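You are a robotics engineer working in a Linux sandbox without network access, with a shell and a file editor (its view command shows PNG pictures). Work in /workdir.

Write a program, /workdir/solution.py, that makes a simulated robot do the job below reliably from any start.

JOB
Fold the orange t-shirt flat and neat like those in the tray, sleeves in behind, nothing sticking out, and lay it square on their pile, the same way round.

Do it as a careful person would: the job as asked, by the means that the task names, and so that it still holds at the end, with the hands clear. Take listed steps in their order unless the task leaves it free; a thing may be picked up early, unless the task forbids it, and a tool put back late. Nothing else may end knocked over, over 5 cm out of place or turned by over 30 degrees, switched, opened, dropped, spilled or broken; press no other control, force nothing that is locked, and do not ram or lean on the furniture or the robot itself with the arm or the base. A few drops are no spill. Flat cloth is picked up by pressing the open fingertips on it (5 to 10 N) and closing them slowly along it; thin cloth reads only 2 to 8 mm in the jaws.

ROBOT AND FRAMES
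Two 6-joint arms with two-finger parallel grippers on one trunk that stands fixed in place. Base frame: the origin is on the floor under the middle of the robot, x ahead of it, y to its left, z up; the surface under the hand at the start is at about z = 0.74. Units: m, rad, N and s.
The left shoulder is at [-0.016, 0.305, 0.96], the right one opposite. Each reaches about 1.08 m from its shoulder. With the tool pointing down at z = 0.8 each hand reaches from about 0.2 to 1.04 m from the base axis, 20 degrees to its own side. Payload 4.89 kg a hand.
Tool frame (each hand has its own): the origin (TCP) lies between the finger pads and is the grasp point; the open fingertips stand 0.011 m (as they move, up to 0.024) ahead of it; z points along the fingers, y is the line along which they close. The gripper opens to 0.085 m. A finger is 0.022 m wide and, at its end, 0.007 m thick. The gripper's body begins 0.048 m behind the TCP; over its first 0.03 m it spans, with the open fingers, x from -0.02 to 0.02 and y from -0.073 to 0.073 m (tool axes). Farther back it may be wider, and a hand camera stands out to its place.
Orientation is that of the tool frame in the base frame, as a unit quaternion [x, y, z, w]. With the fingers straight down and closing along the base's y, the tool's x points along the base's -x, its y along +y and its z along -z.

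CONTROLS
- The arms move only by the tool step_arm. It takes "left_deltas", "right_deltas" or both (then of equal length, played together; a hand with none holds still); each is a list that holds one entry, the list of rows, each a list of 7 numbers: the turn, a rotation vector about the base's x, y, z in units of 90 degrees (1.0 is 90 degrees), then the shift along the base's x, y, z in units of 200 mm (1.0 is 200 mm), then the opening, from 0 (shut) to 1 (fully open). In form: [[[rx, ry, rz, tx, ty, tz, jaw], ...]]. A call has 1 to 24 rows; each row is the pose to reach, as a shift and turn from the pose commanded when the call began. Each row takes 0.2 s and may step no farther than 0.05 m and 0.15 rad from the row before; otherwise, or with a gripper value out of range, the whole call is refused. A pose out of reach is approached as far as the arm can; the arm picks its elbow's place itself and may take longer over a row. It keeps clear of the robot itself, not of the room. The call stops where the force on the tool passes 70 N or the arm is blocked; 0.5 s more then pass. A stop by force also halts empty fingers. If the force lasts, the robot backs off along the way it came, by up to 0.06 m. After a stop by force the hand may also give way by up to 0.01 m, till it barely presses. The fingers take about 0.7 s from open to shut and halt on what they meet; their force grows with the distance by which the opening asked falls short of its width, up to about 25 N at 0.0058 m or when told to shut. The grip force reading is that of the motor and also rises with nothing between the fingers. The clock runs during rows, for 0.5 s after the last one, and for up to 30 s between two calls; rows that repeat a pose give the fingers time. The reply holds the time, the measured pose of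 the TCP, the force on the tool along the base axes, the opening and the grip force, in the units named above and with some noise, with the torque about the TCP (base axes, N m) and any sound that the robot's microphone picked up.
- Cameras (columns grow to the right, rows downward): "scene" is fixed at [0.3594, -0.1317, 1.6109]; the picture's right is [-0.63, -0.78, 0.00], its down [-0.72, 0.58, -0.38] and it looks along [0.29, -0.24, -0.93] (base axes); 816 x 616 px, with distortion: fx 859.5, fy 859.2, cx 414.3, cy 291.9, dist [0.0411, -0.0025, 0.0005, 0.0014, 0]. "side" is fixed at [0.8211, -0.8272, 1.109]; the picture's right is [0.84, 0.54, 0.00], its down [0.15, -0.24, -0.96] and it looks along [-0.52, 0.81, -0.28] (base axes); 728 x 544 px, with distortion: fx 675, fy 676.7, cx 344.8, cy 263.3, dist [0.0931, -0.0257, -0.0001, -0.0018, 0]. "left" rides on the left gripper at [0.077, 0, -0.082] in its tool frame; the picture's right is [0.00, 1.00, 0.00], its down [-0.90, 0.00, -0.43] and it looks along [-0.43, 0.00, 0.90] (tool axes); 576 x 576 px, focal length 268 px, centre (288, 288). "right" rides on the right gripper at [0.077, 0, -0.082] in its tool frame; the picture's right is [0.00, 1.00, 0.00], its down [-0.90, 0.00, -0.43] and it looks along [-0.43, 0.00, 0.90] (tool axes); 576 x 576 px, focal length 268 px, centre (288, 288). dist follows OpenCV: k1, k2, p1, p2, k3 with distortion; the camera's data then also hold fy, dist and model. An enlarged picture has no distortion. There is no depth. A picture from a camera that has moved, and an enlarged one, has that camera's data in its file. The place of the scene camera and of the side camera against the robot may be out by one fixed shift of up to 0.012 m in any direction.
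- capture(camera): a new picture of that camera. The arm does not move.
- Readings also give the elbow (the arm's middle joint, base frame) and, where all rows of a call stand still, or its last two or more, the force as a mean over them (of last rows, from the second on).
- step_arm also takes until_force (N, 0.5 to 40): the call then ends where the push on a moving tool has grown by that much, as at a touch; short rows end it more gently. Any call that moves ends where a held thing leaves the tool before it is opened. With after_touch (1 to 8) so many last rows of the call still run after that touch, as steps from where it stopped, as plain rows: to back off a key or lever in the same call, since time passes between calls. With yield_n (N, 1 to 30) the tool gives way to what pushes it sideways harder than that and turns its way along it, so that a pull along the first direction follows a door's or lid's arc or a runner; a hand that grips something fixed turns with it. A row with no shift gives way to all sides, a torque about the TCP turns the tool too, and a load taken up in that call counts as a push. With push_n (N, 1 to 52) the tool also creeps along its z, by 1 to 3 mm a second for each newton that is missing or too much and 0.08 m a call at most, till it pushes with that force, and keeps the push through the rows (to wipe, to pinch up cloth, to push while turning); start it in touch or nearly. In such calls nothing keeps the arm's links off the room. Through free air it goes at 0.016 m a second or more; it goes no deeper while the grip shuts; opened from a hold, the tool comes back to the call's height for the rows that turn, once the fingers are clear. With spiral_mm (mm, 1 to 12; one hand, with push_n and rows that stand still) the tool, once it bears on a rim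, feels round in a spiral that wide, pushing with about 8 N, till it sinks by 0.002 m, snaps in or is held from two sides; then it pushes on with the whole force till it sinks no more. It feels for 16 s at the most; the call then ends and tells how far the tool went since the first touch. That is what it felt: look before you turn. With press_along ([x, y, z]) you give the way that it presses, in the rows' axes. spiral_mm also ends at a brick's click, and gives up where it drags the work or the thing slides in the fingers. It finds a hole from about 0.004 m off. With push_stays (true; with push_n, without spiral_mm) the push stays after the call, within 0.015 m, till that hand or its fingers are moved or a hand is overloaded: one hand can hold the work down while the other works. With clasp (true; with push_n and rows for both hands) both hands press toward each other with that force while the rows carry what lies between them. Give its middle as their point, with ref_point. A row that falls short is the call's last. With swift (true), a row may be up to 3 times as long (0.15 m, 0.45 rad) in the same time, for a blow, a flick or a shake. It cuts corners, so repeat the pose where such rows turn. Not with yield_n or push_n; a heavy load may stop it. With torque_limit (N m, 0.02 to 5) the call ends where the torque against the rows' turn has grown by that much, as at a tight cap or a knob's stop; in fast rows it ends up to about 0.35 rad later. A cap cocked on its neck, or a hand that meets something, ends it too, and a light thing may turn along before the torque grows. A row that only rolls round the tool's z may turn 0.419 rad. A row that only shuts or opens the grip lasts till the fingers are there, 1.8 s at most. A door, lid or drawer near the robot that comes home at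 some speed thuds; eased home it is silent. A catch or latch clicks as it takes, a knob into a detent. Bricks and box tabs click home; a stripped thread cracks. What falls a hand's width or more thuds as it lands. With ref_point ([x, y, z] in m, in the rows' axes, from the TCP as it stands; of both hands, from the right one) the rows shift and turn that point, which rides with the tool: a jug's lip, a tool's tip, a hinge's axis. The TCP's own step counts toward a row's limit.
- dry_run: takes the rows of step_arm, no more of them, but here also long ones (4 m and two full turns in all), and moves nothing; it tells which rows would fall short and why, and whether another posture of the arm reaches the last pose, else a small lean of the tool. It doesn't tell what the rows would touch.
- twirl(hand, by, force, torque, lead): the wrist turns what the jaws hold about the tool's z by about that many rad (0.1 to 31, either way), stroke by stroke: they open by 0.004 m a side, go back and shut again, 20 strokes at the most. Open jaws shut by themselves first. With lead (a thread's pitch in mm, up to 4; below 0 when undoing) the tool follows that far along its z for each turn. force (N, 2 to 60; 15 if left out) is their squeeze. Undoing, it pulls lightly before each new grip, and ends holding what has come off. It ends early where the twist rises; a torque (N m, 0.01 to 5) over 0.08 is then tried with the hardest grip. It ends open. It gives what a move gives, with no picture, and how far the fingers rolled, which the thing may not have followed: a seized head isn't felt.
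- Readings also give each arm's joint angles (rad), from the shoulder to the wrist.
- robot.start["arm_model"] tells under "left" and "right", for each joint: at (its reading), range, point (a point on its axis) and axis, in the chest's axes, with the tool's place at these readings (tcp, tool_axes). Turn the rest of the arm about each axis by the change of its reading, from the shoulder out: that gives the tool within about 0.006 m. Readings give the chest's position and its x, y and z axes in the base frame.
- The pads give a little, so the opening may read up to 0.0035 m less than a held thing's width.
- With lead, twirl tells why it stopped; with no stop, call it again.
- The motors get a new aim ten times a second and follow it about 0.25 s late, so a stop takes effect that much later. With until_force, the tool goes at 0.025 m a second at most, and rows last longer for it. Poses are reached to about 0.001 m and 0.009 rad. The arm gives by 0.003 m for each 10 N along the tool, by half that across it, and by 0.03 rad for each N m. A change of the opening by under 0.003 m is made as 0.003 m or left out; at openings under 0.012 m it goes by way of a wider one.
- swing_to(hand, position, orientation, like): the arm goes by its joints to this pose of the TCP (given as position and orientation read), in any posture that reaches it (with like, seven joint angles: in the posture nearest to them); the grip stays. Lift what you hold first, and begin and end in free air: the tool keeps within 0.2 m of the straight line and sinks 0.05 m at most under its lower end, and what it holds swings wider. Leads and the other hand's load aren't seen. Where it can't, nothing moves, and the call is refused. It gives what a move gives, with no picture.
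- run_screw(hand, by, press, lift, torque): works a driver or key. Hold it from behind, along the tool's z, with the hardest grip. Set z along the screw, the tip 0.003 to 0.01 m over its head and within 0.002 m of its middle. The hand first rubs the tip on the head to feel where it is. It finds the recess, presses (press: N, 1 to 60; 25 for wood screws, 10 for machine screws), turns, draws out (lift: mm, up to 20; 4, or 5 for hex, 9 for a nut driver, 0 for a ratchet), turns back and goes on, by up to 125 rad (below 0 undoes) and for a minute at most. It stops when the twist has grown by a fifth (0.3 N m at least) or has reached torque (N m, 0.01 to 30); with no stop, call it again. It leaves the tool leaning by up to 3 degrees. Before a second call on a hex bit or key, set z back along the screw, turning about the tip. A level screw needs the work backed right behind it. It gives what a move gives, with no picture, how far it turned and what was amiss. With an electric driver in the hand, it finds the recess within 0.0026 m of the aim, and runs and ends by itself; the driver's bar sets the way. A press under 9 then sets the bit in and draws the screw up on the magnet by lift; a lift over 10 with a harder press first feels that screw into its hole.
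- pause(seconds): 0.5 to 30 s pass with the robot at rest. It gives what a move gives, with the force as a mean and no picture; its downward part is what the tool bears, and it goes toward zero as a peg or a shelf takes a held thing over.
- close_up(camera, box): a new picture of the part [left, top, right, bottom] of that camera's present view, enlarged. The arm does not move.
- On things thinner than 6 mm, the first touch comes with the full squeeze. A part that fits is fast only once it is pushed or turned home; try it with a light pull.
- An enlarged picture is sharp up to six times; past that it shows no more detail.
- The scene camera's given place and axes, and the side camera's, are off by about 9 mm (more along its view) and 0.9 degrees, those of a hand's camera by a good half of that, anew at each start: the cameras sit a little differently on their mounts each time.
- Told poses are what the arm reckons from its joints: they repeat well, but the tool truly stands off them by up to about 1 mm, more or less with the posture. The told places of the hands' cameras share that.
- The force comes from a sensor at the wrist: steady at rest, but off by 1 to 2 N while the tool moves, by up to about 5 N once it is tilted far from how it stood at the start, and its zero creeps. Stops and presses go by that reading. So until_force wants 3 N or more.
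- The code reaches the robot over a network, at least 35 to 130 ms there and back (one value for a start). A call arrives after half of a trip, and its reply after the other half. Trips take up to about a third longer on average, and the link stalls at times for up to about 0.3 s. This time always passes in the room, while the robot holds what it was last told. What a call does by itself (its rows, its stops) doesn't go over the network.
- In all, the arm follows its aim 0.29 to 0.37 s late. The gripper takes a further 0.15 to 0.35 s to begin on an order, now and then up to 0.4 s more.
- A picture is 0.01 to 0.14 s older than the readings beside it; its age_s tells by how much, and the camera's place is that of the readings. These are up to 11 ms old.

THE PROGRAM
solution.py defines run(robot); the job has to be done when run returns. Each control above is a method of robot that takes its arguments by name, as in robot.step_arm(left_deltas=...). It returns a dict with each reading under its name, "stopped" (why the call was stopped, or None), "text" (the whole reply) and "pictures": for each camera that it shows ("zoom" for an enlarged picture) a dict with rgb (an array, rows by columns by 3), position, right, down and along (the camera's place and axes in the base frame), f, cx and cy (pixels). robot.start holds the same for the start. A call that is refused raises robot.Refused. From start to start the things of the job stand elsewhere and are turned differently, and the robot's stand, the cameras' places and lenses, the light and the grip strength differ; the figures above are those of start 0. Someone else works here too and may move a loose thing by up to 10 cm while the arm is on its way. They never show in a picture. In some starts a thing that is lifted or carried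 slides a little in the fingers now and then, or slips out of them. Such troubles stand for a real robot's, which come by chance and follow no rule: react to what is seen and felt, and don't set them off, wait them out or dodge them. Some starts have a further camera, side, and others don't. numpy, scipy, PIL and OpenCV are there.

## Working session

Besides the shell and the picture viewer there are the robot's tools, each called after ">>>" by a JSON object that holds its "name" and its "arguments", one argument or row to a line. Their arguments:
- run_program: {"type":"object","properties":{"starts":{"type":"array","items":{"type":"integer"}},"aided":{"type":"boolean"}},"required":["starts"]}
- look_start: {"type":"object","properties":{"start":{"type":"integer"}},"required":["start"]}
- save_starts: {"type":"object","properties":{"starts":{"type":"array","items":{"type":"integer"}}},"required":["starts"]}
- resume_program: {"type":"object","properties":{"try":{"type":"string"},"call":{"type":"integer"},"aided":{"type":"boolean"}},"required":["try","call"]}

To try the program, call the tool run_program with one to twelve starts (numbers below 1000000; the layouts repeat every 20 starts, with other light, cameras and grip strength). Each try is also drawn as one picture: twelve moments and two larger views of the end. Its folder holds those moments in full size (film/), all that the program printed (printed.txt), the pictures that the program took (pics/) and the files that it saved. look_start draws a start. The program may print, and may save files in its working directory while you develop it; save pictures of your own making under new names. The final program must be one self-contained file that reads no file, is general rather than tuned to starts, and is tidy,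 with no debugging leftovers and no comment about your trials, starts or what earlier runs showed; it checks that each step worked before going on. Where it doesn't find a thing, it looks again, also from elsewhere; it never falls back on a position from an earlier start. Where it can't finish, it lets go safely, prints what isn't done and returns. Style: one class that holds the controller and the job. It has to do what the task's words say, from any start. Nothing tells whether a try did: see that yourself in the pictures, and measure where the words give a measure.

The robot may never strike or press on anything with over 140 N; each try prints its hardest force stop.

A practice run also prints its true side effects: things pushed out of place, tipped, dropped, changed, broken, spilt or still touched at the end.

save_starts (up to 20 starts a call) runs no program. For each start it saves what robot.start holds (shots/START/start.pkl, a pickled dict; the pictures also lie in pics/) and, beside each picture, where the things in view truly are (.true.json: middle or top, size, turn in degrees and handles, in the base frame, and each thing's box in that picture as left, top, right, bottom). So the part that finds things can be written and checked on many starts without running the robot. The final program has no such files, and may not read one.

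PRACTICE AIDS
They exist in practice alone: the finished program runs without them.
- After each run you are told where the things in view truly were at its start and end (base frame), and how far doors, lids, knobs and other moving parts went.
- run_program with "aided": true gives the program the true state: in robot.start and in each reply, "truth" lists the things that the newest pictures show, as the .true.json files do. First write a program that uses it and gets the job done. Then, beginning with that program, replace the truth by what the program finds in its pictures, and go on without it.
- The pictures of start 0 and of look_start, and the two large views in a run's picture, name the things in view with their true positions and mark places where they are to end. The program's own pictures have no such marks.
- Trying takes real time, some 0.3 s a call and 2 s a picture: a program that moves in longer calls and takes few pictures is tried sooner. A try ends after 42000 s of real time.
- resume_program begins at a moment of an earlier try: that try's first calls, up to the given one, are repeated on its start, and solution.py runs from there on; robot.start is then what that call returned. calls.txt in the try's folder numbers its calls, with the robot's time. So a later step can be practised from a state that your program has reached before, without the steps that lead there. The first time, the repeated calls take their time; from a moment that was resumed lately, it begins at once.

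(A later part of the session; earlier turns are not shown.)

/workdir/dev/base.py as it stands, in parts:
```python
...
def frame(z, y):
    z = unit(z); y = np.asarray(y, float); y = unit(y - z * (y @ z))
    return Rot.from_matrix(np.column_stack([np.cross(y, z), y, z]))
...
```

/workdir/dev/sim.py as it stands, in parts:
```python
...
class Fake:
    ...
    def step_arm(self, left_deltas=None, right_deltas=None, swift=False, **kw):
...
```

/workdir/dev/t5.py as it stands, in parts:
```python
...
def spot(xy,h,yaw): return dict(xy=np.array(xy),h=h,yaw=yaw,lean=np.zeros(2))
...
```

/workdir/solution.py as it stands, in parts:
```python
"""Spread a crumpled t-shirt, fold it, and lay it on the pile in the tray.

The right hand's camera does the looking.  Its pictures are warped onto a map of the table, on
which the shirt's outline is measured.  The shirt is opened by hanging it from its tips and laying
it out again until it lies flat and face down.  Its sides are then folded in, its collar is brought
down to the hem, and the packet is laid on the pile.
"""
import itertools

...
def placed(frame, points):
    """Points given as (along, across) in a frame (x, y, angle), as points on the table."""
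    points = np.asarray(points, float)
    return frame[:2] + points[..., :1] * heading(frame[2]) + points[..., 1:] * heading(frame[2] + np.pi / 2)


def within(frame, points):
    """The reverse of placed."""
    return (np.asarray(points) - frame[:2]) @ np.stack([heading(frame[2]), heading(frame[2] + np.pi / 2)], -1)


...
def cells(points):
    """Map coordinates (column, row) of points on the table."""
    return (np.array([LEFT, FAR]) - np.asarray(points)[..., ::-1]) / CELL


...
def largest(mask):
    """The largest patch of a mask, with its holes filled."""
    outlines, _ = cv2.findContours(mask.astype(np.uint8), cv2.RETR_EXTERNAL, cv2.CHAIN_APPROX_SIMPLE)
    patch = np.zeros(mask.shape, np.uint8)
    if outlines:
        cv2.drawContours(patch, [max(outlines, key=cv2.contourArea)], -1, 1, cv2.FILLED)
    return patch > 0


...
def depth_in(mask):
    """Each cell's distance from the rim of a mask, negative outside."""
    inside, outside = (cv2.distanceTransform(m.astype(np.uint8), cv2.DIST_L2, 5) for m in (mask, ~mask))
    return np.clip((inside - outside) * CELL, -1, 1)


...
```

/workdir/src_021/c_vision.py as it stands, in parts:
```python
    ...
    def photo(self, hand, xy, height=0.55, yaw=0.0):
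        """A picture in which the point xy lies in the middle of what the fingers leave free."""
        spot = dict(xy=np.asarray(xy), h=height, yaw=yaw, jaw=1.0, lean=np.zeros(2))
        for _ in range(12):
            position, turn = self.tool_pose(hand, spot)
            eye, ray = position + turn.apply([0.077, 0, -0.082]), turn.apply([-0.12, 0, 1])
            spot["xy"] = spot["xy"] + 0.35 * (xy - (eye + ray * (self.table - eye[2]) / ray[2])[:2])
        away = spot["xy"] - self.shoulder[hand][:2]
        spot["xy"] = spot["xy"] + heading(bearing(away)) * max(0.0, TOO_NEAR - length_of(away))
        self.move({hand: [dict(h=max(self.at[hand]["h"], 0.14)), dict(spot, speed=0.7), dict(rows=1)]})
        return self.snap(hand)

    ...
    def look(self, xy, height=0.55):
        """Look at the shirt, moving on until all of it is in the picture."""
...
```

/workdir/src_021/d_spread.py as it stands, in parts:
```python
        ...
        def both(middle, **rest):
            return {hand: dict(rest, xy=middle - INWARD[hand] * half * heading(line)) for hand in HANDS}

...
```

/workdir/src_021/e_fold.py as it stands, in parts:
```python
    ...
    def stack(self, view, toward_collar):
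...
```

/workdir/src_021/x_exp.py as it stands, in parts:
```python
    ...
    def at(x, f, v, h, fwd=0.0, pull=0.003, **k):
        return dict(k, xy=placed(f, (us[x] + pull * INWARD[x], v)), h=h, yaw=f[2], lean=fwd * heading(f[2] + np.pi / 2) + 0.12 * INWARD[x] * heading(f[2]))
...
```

```bash
cd /workdir; cp -r src src_021; cat > src/a_head.py <<'E'
"""Spread a crumpled t-shirt, fold it, and lay it on the pile in the tray.

The right hand's camera does the looking.  Its pictures are warped onto a map of the table, where
the shirt is matched with its flat pattern.  The shirt is hung from two corners and laid out again
until it lies flat and face up, then hung by its waist and laid down in half, hem underneath.  The
tray is slid within reach of both arms, the shirt is hung by one side and lowered onto the pile so
that both sleeves turn in behind, and the tray is slid back.
"""
import itertools

import cv2
import numpy as np
from scipy.optimize import least_squares
from scipy.spatial.transform import Rotation

HANDS = ("left", "right")
INWARD = {"left": -1.0, "right": 1.0}
DOWN = Rotation.from_quat([0, 1, 0, 0])
QUARTER = np.pi / 2

# The arms (m).
UPPER_ARM, FOREARM, STRETCHED = 0.425, 0.392, 0.80
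SIDE_STEP, WRIST, HAND = 0.134, 0.100, 0.266     # sideways offset, wrist link, wrist to fingertip
FINGERTIP = 0.024                                # shut fingertips ahead of the TCP
TOO_NEAR, TOO_FAR = 0.31, 1.075                  # a fingertip's distance from its arm's base
TWIST = 2.85                                     # how far a hand may turn against its arm (rad)
TRANSIT = 0.16                                   # fingertips this high pass over all that is on the table

# The map: rows run from far to near, columns from left to right.
CELL, FAR, LEFT, MAP_SIZE = 0.002, 1.35, 0.40, (850, 630)
BINS = 24                                        # directions that an edge is sorted into

# Half of the flat shirt, as (along from the hem, across from the middle).
HEM_AND_SIDE = [(0, 0), (0, 0.168), (0.27, 0.177)]
SLEEVE = [(0.27, 0.177), (0.255, 0.212), (0.335, 0.272), (0.42, 0.15)]
YOKE = [(0.42, 0.15), (0.462, 0.07), (0.475, 0.056), (0.464, 0.025), (0.464, 0)]
SEAMS = [[(0.016, 0), (0.016, 0.155)], [(0.285, 0.17), (0.325, 0.148), (0.37, 0.143), (0.41, 0.148)], [(0.449, 0), (0.452, 0.04)]]
PRINT = [(0.34, 0.025), (0.315, 0), (0.365, 0), (0.282, 0.01), (0.282, 0.03), (0.282, 0.05)]
BEYOND = [(-0.03, 0), (-0.03, 0.2), (0.17, 0.21), (0.2, 0.29), (0.33, 0.32), (0.45, 0.29), (0.5, 0.17), (0.505, 0)]
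BODY = [(0, 0.05), (0, 0.168), (0.09, 0.17), (0.18, 0.174), (0.26, 0.2), (0.34, 0.21), (0.42, 0.16), (0.475, 0.056)]
GRIPS = {"hem": (0.018, 0.15), "waist": (0.238, 0.148), "cuff": (0.39, 0.2), "shoulder": (0.416, 0.128)}
EMBLEM = 0.34                                    # where the middle of the printed emblem is


def heading(angle):
    return np.stack([np.cos(angle), np.sin(angle)], -1)


def bearing(vector):
    return np.arctan2(vector[..., 1], vector[..., 0])


def wrap(angle, period=2 * np.pi):
    return (angle + period / 2) % period - period / 2


def length_of(vector):
    return np.linalg.norm(vector, axis=-1)


def lack(amount, wanted):
    return np.maximum(0.0, wanted - amount)


def grid(*axes):
    return np.stack(np.meshgrid(*axes, indexing="ij"), -1).reshape(-1, len(axes))


def joined(xy, third):
    """Points with a height, or frames: points with an angle."""
    xy = np.asarray(xy, float)
    return np.concatenate([xy, np.broadcast_to(third, xy.shape[:-1])[..., None]], -1)


def placed(frame, points):
    """Points given as (along, across) in a frame (x, y, angle), as points on the table."""
    points = np.asarray(points, float)
    return frame[..., :2] + points[..., :1] * heading(frame[..., 2]) + points[..., 1:] * heading(frame[..., 2] + QUARTER)


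def within(frame, points):
    """The reverse of placed."""
    offset = np.asarray(points) - frame[..., :2]
    return np.stack([np.sum(offset * heading(frame[..., 2] + turn), -1) for turn in (0, QUARTER)], -1)


def shifted(frame, along=0.0, across=0.0, turn=0.0):
    return joined(placed(frame, (along, across)), frame[..., 2] + turn)


def between(right, left):
    """The frame midway between two points that points from the first to the second."""
    right, left = np.asarray(right), np.asarray(left)
    return joined((right + left) / 2, QUARTER + wrap(bearing(left - right) - QUARTER))


def mirrored(half):
    return np.array(list(half) + [(u, -v) for u, v in reversed(half)])


def rectangle(size):
    return np.array([(1, 1), (1, -1), (-1, -1), (-1, 1)]) * size / 2


def probes(line, sides=(1, -1), step=0.016):
    """Rows of (along, across, outward angle), evenly spaced on a line of the pattern."""
    rows = [(*point, bearing(np.subtract(b, a)) + QUARTER) for a, b in zip(line, line[1:])
            for point in np.linspace(a, b, 2 * max(1, round(length_of(np.subtract(b, a)) / step)) + 1)[1::2]]
    return np.vstack([np.multiply(rows, (1, side, side)) for side in sides])


def cells(points):
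    """Map coordinates (column, row) of points on the table."""
    return (np.array([LEFT, FAR]) - np.asarray(points)[..., ::-1]) / CELL


def points_of(mask):
    rows, columns = np.nonzero(mask)
    return np.column_stack([FAR - rows * CELL, LEFT - columns * CELL])


def drawn(polygon):
    mask = np.zeros(MAP_SIZE[::-1], np.uint8)
    return cv2.fillPoly(mask, [np.round(cells(polygon) * 8).astype(np.int32)], 1, shift=3) > 0


def disc(centre, radius):
    return drawn(centre + radius * heading(np.arange(0, 2 * np.pi, 0.2)))


def sampled(layer, points):
    index = np.clip(np.round(cells(points)).astype(int), 0, np.array(MAP_SIZE) - 1)
    return layer[index[..., 1], index[..., 0]]


def morphed(mask, operation, radius):
    size = 2 * max(1, round(radius / CELL)) + 1
    return cv2.morphologyEx(mask.astype(np.uint8), operation, cv2.getStructuringElement(cv2.MORPH_ELLIPSE, (size, size))) > 0


def rim_of(mask):
    return mask & ~morphed(mask, cv2.MORPH_ERODE, CELL)


def patches(mask):
    """The outlines of a mask's patches, the largest first."""
    outlines = cv2.findContours(mask.astype(np.uint8), cv2.RETR_EXTERNAL, cv2.CHAIN_APPROX_SIMPLE)[0]
    return sorted(outlines, key=cv2.contourArea, reverse=True)


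def filled(outlines):
    return cv2.drawContours(np.zeros(MAP_SIZE[::-1], np.uint8), outlines, -1, 1, cv2.FILLED) > 0


def largest(mask):
    """The largest patch of a mask, with its holes filled."""
    return filled(patches(mask)[:1])


def hulls(outlines):
    return filled([cv2.convexHull(outline) for outline in outlines])


def depth_in(mask):
    """Each cell's distance from the rim of a mask, negative outside."""
    inside, outside = (cv2.distanceTransform(m.astype(np.uint8), cv2.DIST_L2, 5) for m in (mask, ~mask))
    return np.clip((inside - outside) * CELL, -1, 1)


def area(mask):
    return np.count_nonzero(mask) * CELL ** 2


E
cat > src/b_motion.py <<'E'
class ShirtFolder:
    """The controller and the job.

    A spot is a hand's pose: fingertips at xy and h over the table, turned by yaw, the wrist leaning
    along lean, opened to jaw.  A station gives a spot, or changes to it, for one hand or both.
    A step that goes wrong raises RuntimeError; the job then goes on from a new look.
    """

    def __init__(self, robot):
        self.robot = robot
        self.reading = start = robot.start
        self.table = 0.74
        self.shoulder = {hand: np.add(start["chest position"], start["arm_model"][hand]["point"][0]) for hand in HANDS}
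        self.sent = {hand: self.measured(hand) for hand in HANDS}
        self.at = {hand: dict(xy=position[:2], h=position[2] - FINGERTIP - self.table, jaw=1.0, lean=np.zeros(2),
                              yaw=(turn * DOWN.inv()).as_euler("zyx")[0])
                   for hand, (position, turn) in self.sent.items()}
        self.middle = (self.at["left"]["xy"] + self.at["right"]["xy"]) / 2 + (0.15, -0.1)
        self.mount = np.zeros(6)             # correction of the right camera's turn and place
        self.tint = None                     # the table's colour
        self.edge = self.room = None         # maps of the distance from the table's edge and from other things
        self.tray = self.tray_size = None    # the tray's frame and size
        self.tray_home = None                # where the tray belongs, while it is slid in
        self.pile = self.pile_size = None    # the pile's frame within the tray's, and its size
        self.pile_top = 0.04
        self.history = []                    # how the shirt has been held so far
        self.ends = None                     # where the hands last laid it down

    # ------------------------------------------------------------------ a model of the arms

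    def reach(self, hand, xy, h):
        """The arm's bearing, and the outward tilt that the hand needs (below 0: has to spare)."""
        away = np.asarray(xy) - self.shoulder[hand][:2]
        distance = np.maximum(length_of(away), SIDE_STEP + 0.01)
        out, up = np.sqrt(distance ** 2 - SIDE_STEP ** 2), self.table + h - self.shoulder[hand][2]
        span, hand_span = np.hypot(out, up), np.hypot(WRIST, HAND)
        cosine = (span ** 2 + hand_span ** 2 - STRETCHED ** 2) / (2 * span * hand_span)
        tilt = np.arctan2(out, -up) - np.arccos(np.clip(cosine, -1, 1)) - np.arctan2(WRIST, HAND)
        return bearing(away) - INWARD[hand] * np.arcsin(SIDE_STEP / distance), tilt

    def spare(self, hand, xy, h):
        """How far a place lies inside an arm's reach."""
        distance = length_of(np.asarray(xy) - self.shoulder[hand][:2])
        return np.minimum(TOO_FAR - np.hypot(distance, self.table + h - self.shoulder[hand][2]), distance - TOO_NEAR)

    def tool_axes(self, hand, spot):
        """The tool's x and z at a spot, leaning no more and no less than the arm's reach allows."""
        pan, tilt = self.reach(hand, spot["xy"], spot["h"])
        outward = np.sum(spot["lean"] * heading(pan), -1)
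        least = np.minimum(0.0, (TOO_NEAR - length_of(spot["xy"] - self.shoulder[hand][:2])) / HAND)
        allowed = np.minimum(np.maximum(outward, least), -tilt - 0.2 * length_of(spot["lean"]))
        lean = spot["lean"] + heading(pan) * (allowed - outward)[..., None]
        angle, side = length_of(lean), heading(bearing(lean))
        back = -heading(np.clip(spot["yaw"], pan - TWIST, pan + TWIST))
        part = np.sum(back * side, -1)
        return (joined(back + side * (part * (np.cos(angle) - 1))[..., None], -part * np.sin(angle)),
                joined(-side * np.sin(angle)[..., None], -np.cos(angle)))

    def tool_pose(self, hand, spot):
        x, z = self.tool_axes(hand, spot)
        return joined(spot["xy"], self.table + spot["h"]) - FINGERTIP * z, Rotation.from_matrix(np.column_stack([x, np.cross(z, x), z]))

    def balls(self, hand, spot):
        """The arm at a spot as a chain of balls that ends with the camera: their middles and radii."""
        x, z = self.tool_axes(hand, spot)
        tip, shoulder = joined(spot["xy"], self.table + spot["h"]), self.shoulder[hand]
        wrist = tip - HAND * z
        pan = self.reach(hand, wrist[..., :2], 0.0)[0]
        out, side = joined(heading(pan), 0.0), joined(heading(pan + QUARTER), 0.0)
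        link, offset = np.cross(side, z), INWARD[hand] * SIDE_STEP * side
        knee = wrist + WRIST * link / length_of(link)[..., None]
        arm = knee - offset - shoulder
        span = np.minimum(length_of(arm), UPPER_ARM + FOREARM)
        rise = np.arctan2(arm[..., 2], np.sum(arm * out, -1)) + np.arccos(
            np.clip((span ** 2 + UPPER_ARM ** 2 - FOREARM ** 2) / (2 * span * UPPER_ARM), -1, 1))
        elbow = shoulder + UPPER_ARM * joined(np.cos(rise)[..., None] * heading(pan), np.sin(rise))
        links = [(shoulder + offset, elbow + offset, 0.065, 7), (elbow, knee - offset, 0.055, 7), (knee - offset / 2, knee, 0.05, 2),
                 (wrist, tip - 0.07 * z, 0.055, 5), (tip - 0.02 * z, tip, 0.025, 1), (tip - 0.114 * z + 0.08 * x, tip, 0.035, 1)]
        return (np.concatenate([np.linspace(a, b, count) for a, b, _, count in links]),
                np.concatenate([[radius] * count for _, _, radius, count in links]))

    def tray_gap(self, points, tray):
        beyond = abs(within(tray, points)) - self.tray_size / 2
        return length_of(np.maximum(beyond, 0)) + np.minimum(beyond.max(-1), 0)

    def rehearse(self, stations, tray):
        """The least room (m) that stations leave the arms, and by how much to turn each hand for that.

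        A hand may work either way round.  The spots may hold arrays, to try many plans at once.
        """
        ways = []
        for hand in stations[0]:
            shape = max((np.shape(station[hand]["xy"]) for station in stations), key=len)
            path = {key: np.array([np.broadcast_to(station[hand][key], size) for station in stations])
                    for key, size in (("xy", shape), ("lean", shape), ("h", shape[:-1]), ("yaw", shape[:-1]))}
            twist = path["yaw"] - self.reach(hand, path["xy"], 0.0)[0]
            mean = (twist.max(0) + twist.min(0)) / 2
            ways.append([])
            for turn in (wrap(mean) - mean, wrap(mean + np.pi) - mean):
                turned = dict(path, yaw=path["yaw"] + turn)
                middles, radii = self.balls(hand, turned)
                xy, height = middles[..., :2], middles[..., 2] - self.table
                things = np.hypot(np.maximum(sampled(self.room, xy), 0), np.maximum(height - 0.09, 0))
                if tray is not None:
                    things = np.minimum(things, np.hypot(np.maximum(self.tray_gap(xy, tray), 0), np.maximum(height - 0.03, 0)))
                tilt = np.arccos(-self.tool_axes(hand, turned)[1][..., 2])
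                room = [(things.T - radii).T.min(0), height[-1] - radii[-1], self.spare(hand, path["xy"], path["h"]),
                        0.1 * (TWIST + 0.1 - abs(twist + turn)), 0.1 * (0.62 + 10 * np.maximum(path["h"], 0) - tilt)]
                ways[-1].append((np.min(room, axis=(0, 1)), turn, middles.astype(np.float32)))
        rooms, turns = [], []
        for way in itertools.product(*ways):
            room = np.min([one[0] for one in way], axis=0)
            if len(way) == 2:
                gaps = length_of(way[0][2][:, None] - way[1][2]).T - radii - radii[:, None]
                room = np.minimum(room, gaps.min((-3, -2, -1)) + 0.01)
            rooms.append(np.minimum(room, 0.05) - 0.001 * sum(abs(wrap(one[1])) > 1 for one in way))
            turns.append([one[1] for one in way])
        best = np.argmax(rooms, axis=0)
        return np.max(rooms, axis=0), dict(zip(stations[0], np.choose(best, turns)))

    def prepared(self, stations, tray):
        """Stations with each hand the better way round."""
        room, turns = self.rehearse(stations, tray)
        if room < -0.01:
            raise RuntimeError("the arms have no room for the next move")
        return [{hand: dict(spot, yaw=spot["yaw"] + turns[hand]) for hand, spot in station.items()} for station in stations]

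    # ------------------------------------------------------------------ moving

    def measured(self, hand):
        return np.array(self.reading[hand + "_position"]), Rotation.from_quat(self.reading[hand + "_orientation"])

    def play(self, rows, **options):
        """Send rows of (position, turn, jaw) for one hand or both."""
        for first in range(0, len(next(iter(rows.values()))), 24):
            part = {hand: poses[first:first + 24] for hand, poses in rows.items()}
            deltas = {hand + "_deltas": [[[*((turn * self.sent[hand][1].inv()).as_rotvec() / QUARTER).tolist(),
                                           *((position - self.sent[hand][0]) / 0.2).tolist(), float(jaw)]
                                          for position, turn, jaw in poses]] for hand, poses in part.items()}
            try:
                self.reading = self.robot.step_arm(**deltas, **options)
            except self.robot.Refused as refusal:
                raise RuntimeError("a move was refused: %s" % refusal)
            for hand, poses in part.items():
                position, turn, self.at[hand]["jaw"] = poses[-1]
                miss = length_of(position - self.measured(hand)[0])
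                off_course = self.reading["stopped"] or "push_n" in options or miss > 0.008
                self.sent[hand] = self.measured(hand) if off_course else (position, turn)
                if off_course:
                    tip = self.sent[hand][0] + self.sent[hand][1].apply([0, 0, FINGERTIP])
                    self.at[hand].update(xy=tip[:2], h=tip[2] - self.table)
            if self.reading["stopped"]:
                break
        return self.reading["stopped"]

    def move(self, stations, **options):
        """Go through stations.  Their spots may also give a speed and a least number of rows."""
        rows = {hand: [] for hand in stations[0]}
        pose = {hand: self.sent[hand] for hand in rows}
        for station in stations:
            pace = next(iter(station.values()))
            step, twist = 0.2 * pace.get("speed", 0.5), 0.135
            if step > 0.049:
                options["swift"], twist = True, min(3.5 * step, 0.4)
            lines = {}
            for hand, changes in station.items():
                old = self.at[hand]
                self.at[hand] = new = {key: np.asarray(changes.get(key, old[key]), float) for key in old}
                spots = [{key: old[key] + s * (new[key] - old[key]) for key in old} for s in np.linspace(0, 1, 17)]
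                lines[hand] = [(*pose[hand], old["jaw"])] + [(*self.tool_pose(hand, s), s["jaw"]) for s in spots[1:]]
                pose[hand] = lines[hand][-1][:2]
            effort = np.max([[max(length_of(b[0] - a[0]) / step, (b[1] * a[1].inv()).magnitude() / twist, 1e-3)
                              for a, b in zip(line, line[1:])] for line in lines.values()], axis=0)
            effort = np.append(0, np.cumsum(effort))
            count = max(pace.get("rows", 1), int(np.ceil(effort[-1])))
            for s in np.interp(np.arange(1, count + 1) / count * effort[-1], effort, np.arange(17)):
                i = min(int(s), 15)
                for hand, line in lines.items():
                    (p, r, j), (q, t, k) = line[i:i + 2]
                    turn = Rotation.from_rotvec((t * r.inv()).as_rotvec() * (s - i)) * r
                    rows[hand].append((p + (s - i) * (q - p), turn, np.clip(j + (s - i) * (k - j), 0, 1)))
        stopped = self.play(rows, **options)
        if stopped and "until_force" not in options:
            raise RuntimeError("a move was stopped: " + stopped)
        return stopped

    def go(self, hand, *spots, **options):
        return self.move([{hand: spot} for spot in spots], **options)

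    def travel(self, hand, *spots):
        """Go on by way of a height that clears everything."""
        self.go(hand, *[dict(h=TRANSIT, speed=0.24)] * int(self.at[hand]["h"] < TRANSIT - 0.01), *spots)

    def park(self, hand="left"):
        """Take a hand out of the other one's way."""
        self.travel(hand, dict(xy=self.shoulder[hand][:2] + (0.42, 0.0), h=0.4, yaw=-0.3, jaw=1, lean=(0, 0), speed=0.6))

    def levelled(self, hand, spot):
        """A spot that leans, where the arm's reach calls for it, only in the way that keeps both fingertips level."""
        pan, tilt = self.reach(hand, spot["xy"], 0.0)
        share = np.cos(spot["yaw"] - pan)
        lean = -np.sign(share) * np.minimum(1.3, (tilt + 0.02) / np.maximum(abs(share) - 0.2, 0.05))
        return dict(spot, lean=np.where((tilt > -0.02)[..., None], heading(spot["yaw"]) * lean[..., None], spot["lean"]))

    def grip(self, hand, xy, closing):
        """The spot for a pinch that closes along an angle, or as nearly so as the arm's reach allows."""
        pan, tilt = self.reach(hand, xy, 0.0)
        twist = wrap(closing - QUARTER - pan, np.pi)
        yaw = pan + (np.clip(twist, -0.35, 0.35) if tilt > -0.02 else twist)
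        return self.levelled(hand, dict(xy=np.asarray(xy), h=0.0, yaw=yaw, jaw=0.45, lean=np.zeros(2)))

    def pinch(self, spots, view=None, least=0.001):
        """Press the open fingertips on the cloth, close them, and check that they hold at least so much of it."""
        for hand in sorted(spots, reverse=True):
            self.travel(hand, dict(spots[hand], h=TRANSIT, speed=0.5))
            if hand == "right" and view:
                self.confirm(view, spots[hand]["xy"])
        self.move([{hand: dict(h=0.11, speed=0.2) for hand in spots}])
        self.move([{hand: dict(h=spot["h"] + 0.003 + 0.011 * length_of(spot["lean"]), speed=0.1) for hand, spot in spots.items()}],
                  until_force=6)
        if max(self.at[hand]["h"] - spot["h"] for hand, spot in spots.items()) > 0.05:
            raise RuntimeError("something is in the way of the hands")
        jaws = [1, 1, 1, 1, 0.85, 0.7, 0.55, 0.4, 0.2, 0, 0]
        for _ in range(3):
            rows = {hand: [(self.sent[hand][0] + joined(0.0012 * (i % 2) * heading(spot["yaw"]), 0.0), self.sent[hand][1], spot["jaw"] * jaw)
                           for i, jaw in enumerate(jaws)] for hand, spot in spots.items()}
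            if not self.play(rows, push_n=8, press_along=[0, 0, -1]):
                break
            jaws = [0, 0]
        self.check_hold(spots, least)

    def check_hold(self, hands, least=0.001):
        for hand in hands:
            if self.reading[hand + "_width"] < least:
                raise RuntimeError("the %s hand holds too little cloth" % hand)

    def release(self, hands):
        """Open the hands where they are and lift them off the cloth."""
        self.move([{hand: dict(jaw=0.45, h=self.at[hand]["h"] + rise, rows=rows, speed=0.24) for hand in hands}
                   for rise, rows in ((0.004, 3), (0.008, 2), (0.12, 1))])

    def feel_table(self, xy):
        self.travel("right", dict(xy=xy, h=TRANSIT, yaw=0, jaw=0, lean=(0, 0)), dict(h=0.1, speed=0.24))
        self.go("right", dict(h=0.02, speed=0.1), until_force=5)
        if self.reading["stopped"] or not self.go("right", dict(h=-0.03, speed=0.02), until_force=4):
            raise RuntimeError("the table was not felt")
        rise = float(self.at["right"]["h"])
        self.table += rise
        for hand in HANDS:
            self.at[hand]["h"] = self.at[hand]["h"] - rise

E
grep -n -B6 -A3 "passed its limit" runs/009_start31/log.txt | cut -c1-260 | head -40; grep -n -B3 "at 131" runs/009_start*/log.txt | cut -c1-330 | head
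```

```text
433-[ 616.9  4014]   #394 right_d,swift rows 6 dt 1.9  | r [0.595, -0.29, 1.21] w0.0851 F[-0.3, 0.1, -0.6]
434-[ 616.9  4015] PIC 157 cuff corners [[0.47, -0.476, 0.747], [0.49, -0.205, 0.776], [0.701, -0.206, 0.754], [0.773, -0.359, 0.748]] neck [0.758, -0.253, 0.75] open 0.44 top 0.788
435-[ 616.9  4015] STAGE carry_over (np.float64(1.1288109126375157), 0.0, 0.0, 0.55)
436-[ 618.9  4016]   #396 right_d,swift rows 6 dt 2.0  | r [0.324, -0.222, 0.901] w0.0467 F[-0.3, 0.5, 0.1]
437-[ 618.9  4017] PIC 158 hover corners [[0.47, -0.476, 0.747], [0.49, -0.205, 0.776], [0.701, -0.206, 0.754], [0.773, -0.359, 0.748]] neck [0.758, -0.253, 0.75] open 0.44 top 0.788
438-[ 620.7  4018]   #398 right_d rows 5 dt 1.8  | r [0.324, -0.222, 0.764] w0.0467 F[0.3, 0.9, -0.2]
439:[ 623.1  4020]   #399 right_d,push_n,press_a rows 9 dt 2.4 stopped in row 9 (right hand): the force on the tool passed its limit at 144 N (the readin | r [0.325, -0.222, 0.764] w0.0000 F[-1.2, 0.1, 0.2]
440-[ 624.2  4020]   #400 right_d,push_n,press_a rows 2 dt 1.1  | r [0.325, -0.222, 0.764] w0.0000 F[-4.4, 2.4, 8.7]
441-[ 624.2  4020] Traceback (most recent call last):
442-  File "solution.py", line 965, in run
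runs/009_start5/log.txt-145-[ 237.2  2260]   #155 left_de,right_d,until_f rows 2 dt 1.6  | l [0.485, 0.057, 1.204] w0.0032 F[-0.1, -0.6, -0.4] | r [0.485, -0.277, 1.204] w0.0032 F[0.5, 0.8, -0.3]
runs/009_start5/log.txt-146-[ 237.2  2260] span 0.327
runs/009_start5/log.txt-147-[ 237.2  2263] PIC 62 hang corners [[0.472, -0.298, 0.787], [0.488, 0.032, 0.783], [0.465, 0.116, 1.166], [0.502, -0.279, 1.12]] neck [0.53, -0.129, 1.118] open 0.18 top 1.198
runs/009_start5/log.txt:148:[ 240.6  2304]   #157 left_de,right_d rows 23 dt 3.4 stopped in row 14 (right hand): the force on the tool passed its limit at 131 N (the readi | l [0.857, 0.054, 0.848] w0.0032 F[-1.0, -1.2, 0.1] | r [0.853, -0.275, 0.849] w0.0032 F[-1.0, -0.1, 4.7]
runs/009_start5/log.txt:149:[ 240.6  2304] TROUBLE a move was stopped: stopped in row 14 (right hand): the force on the tool passed its limit at 131 N (the readings are from after the stop); the commanded pose is now the measured one
```

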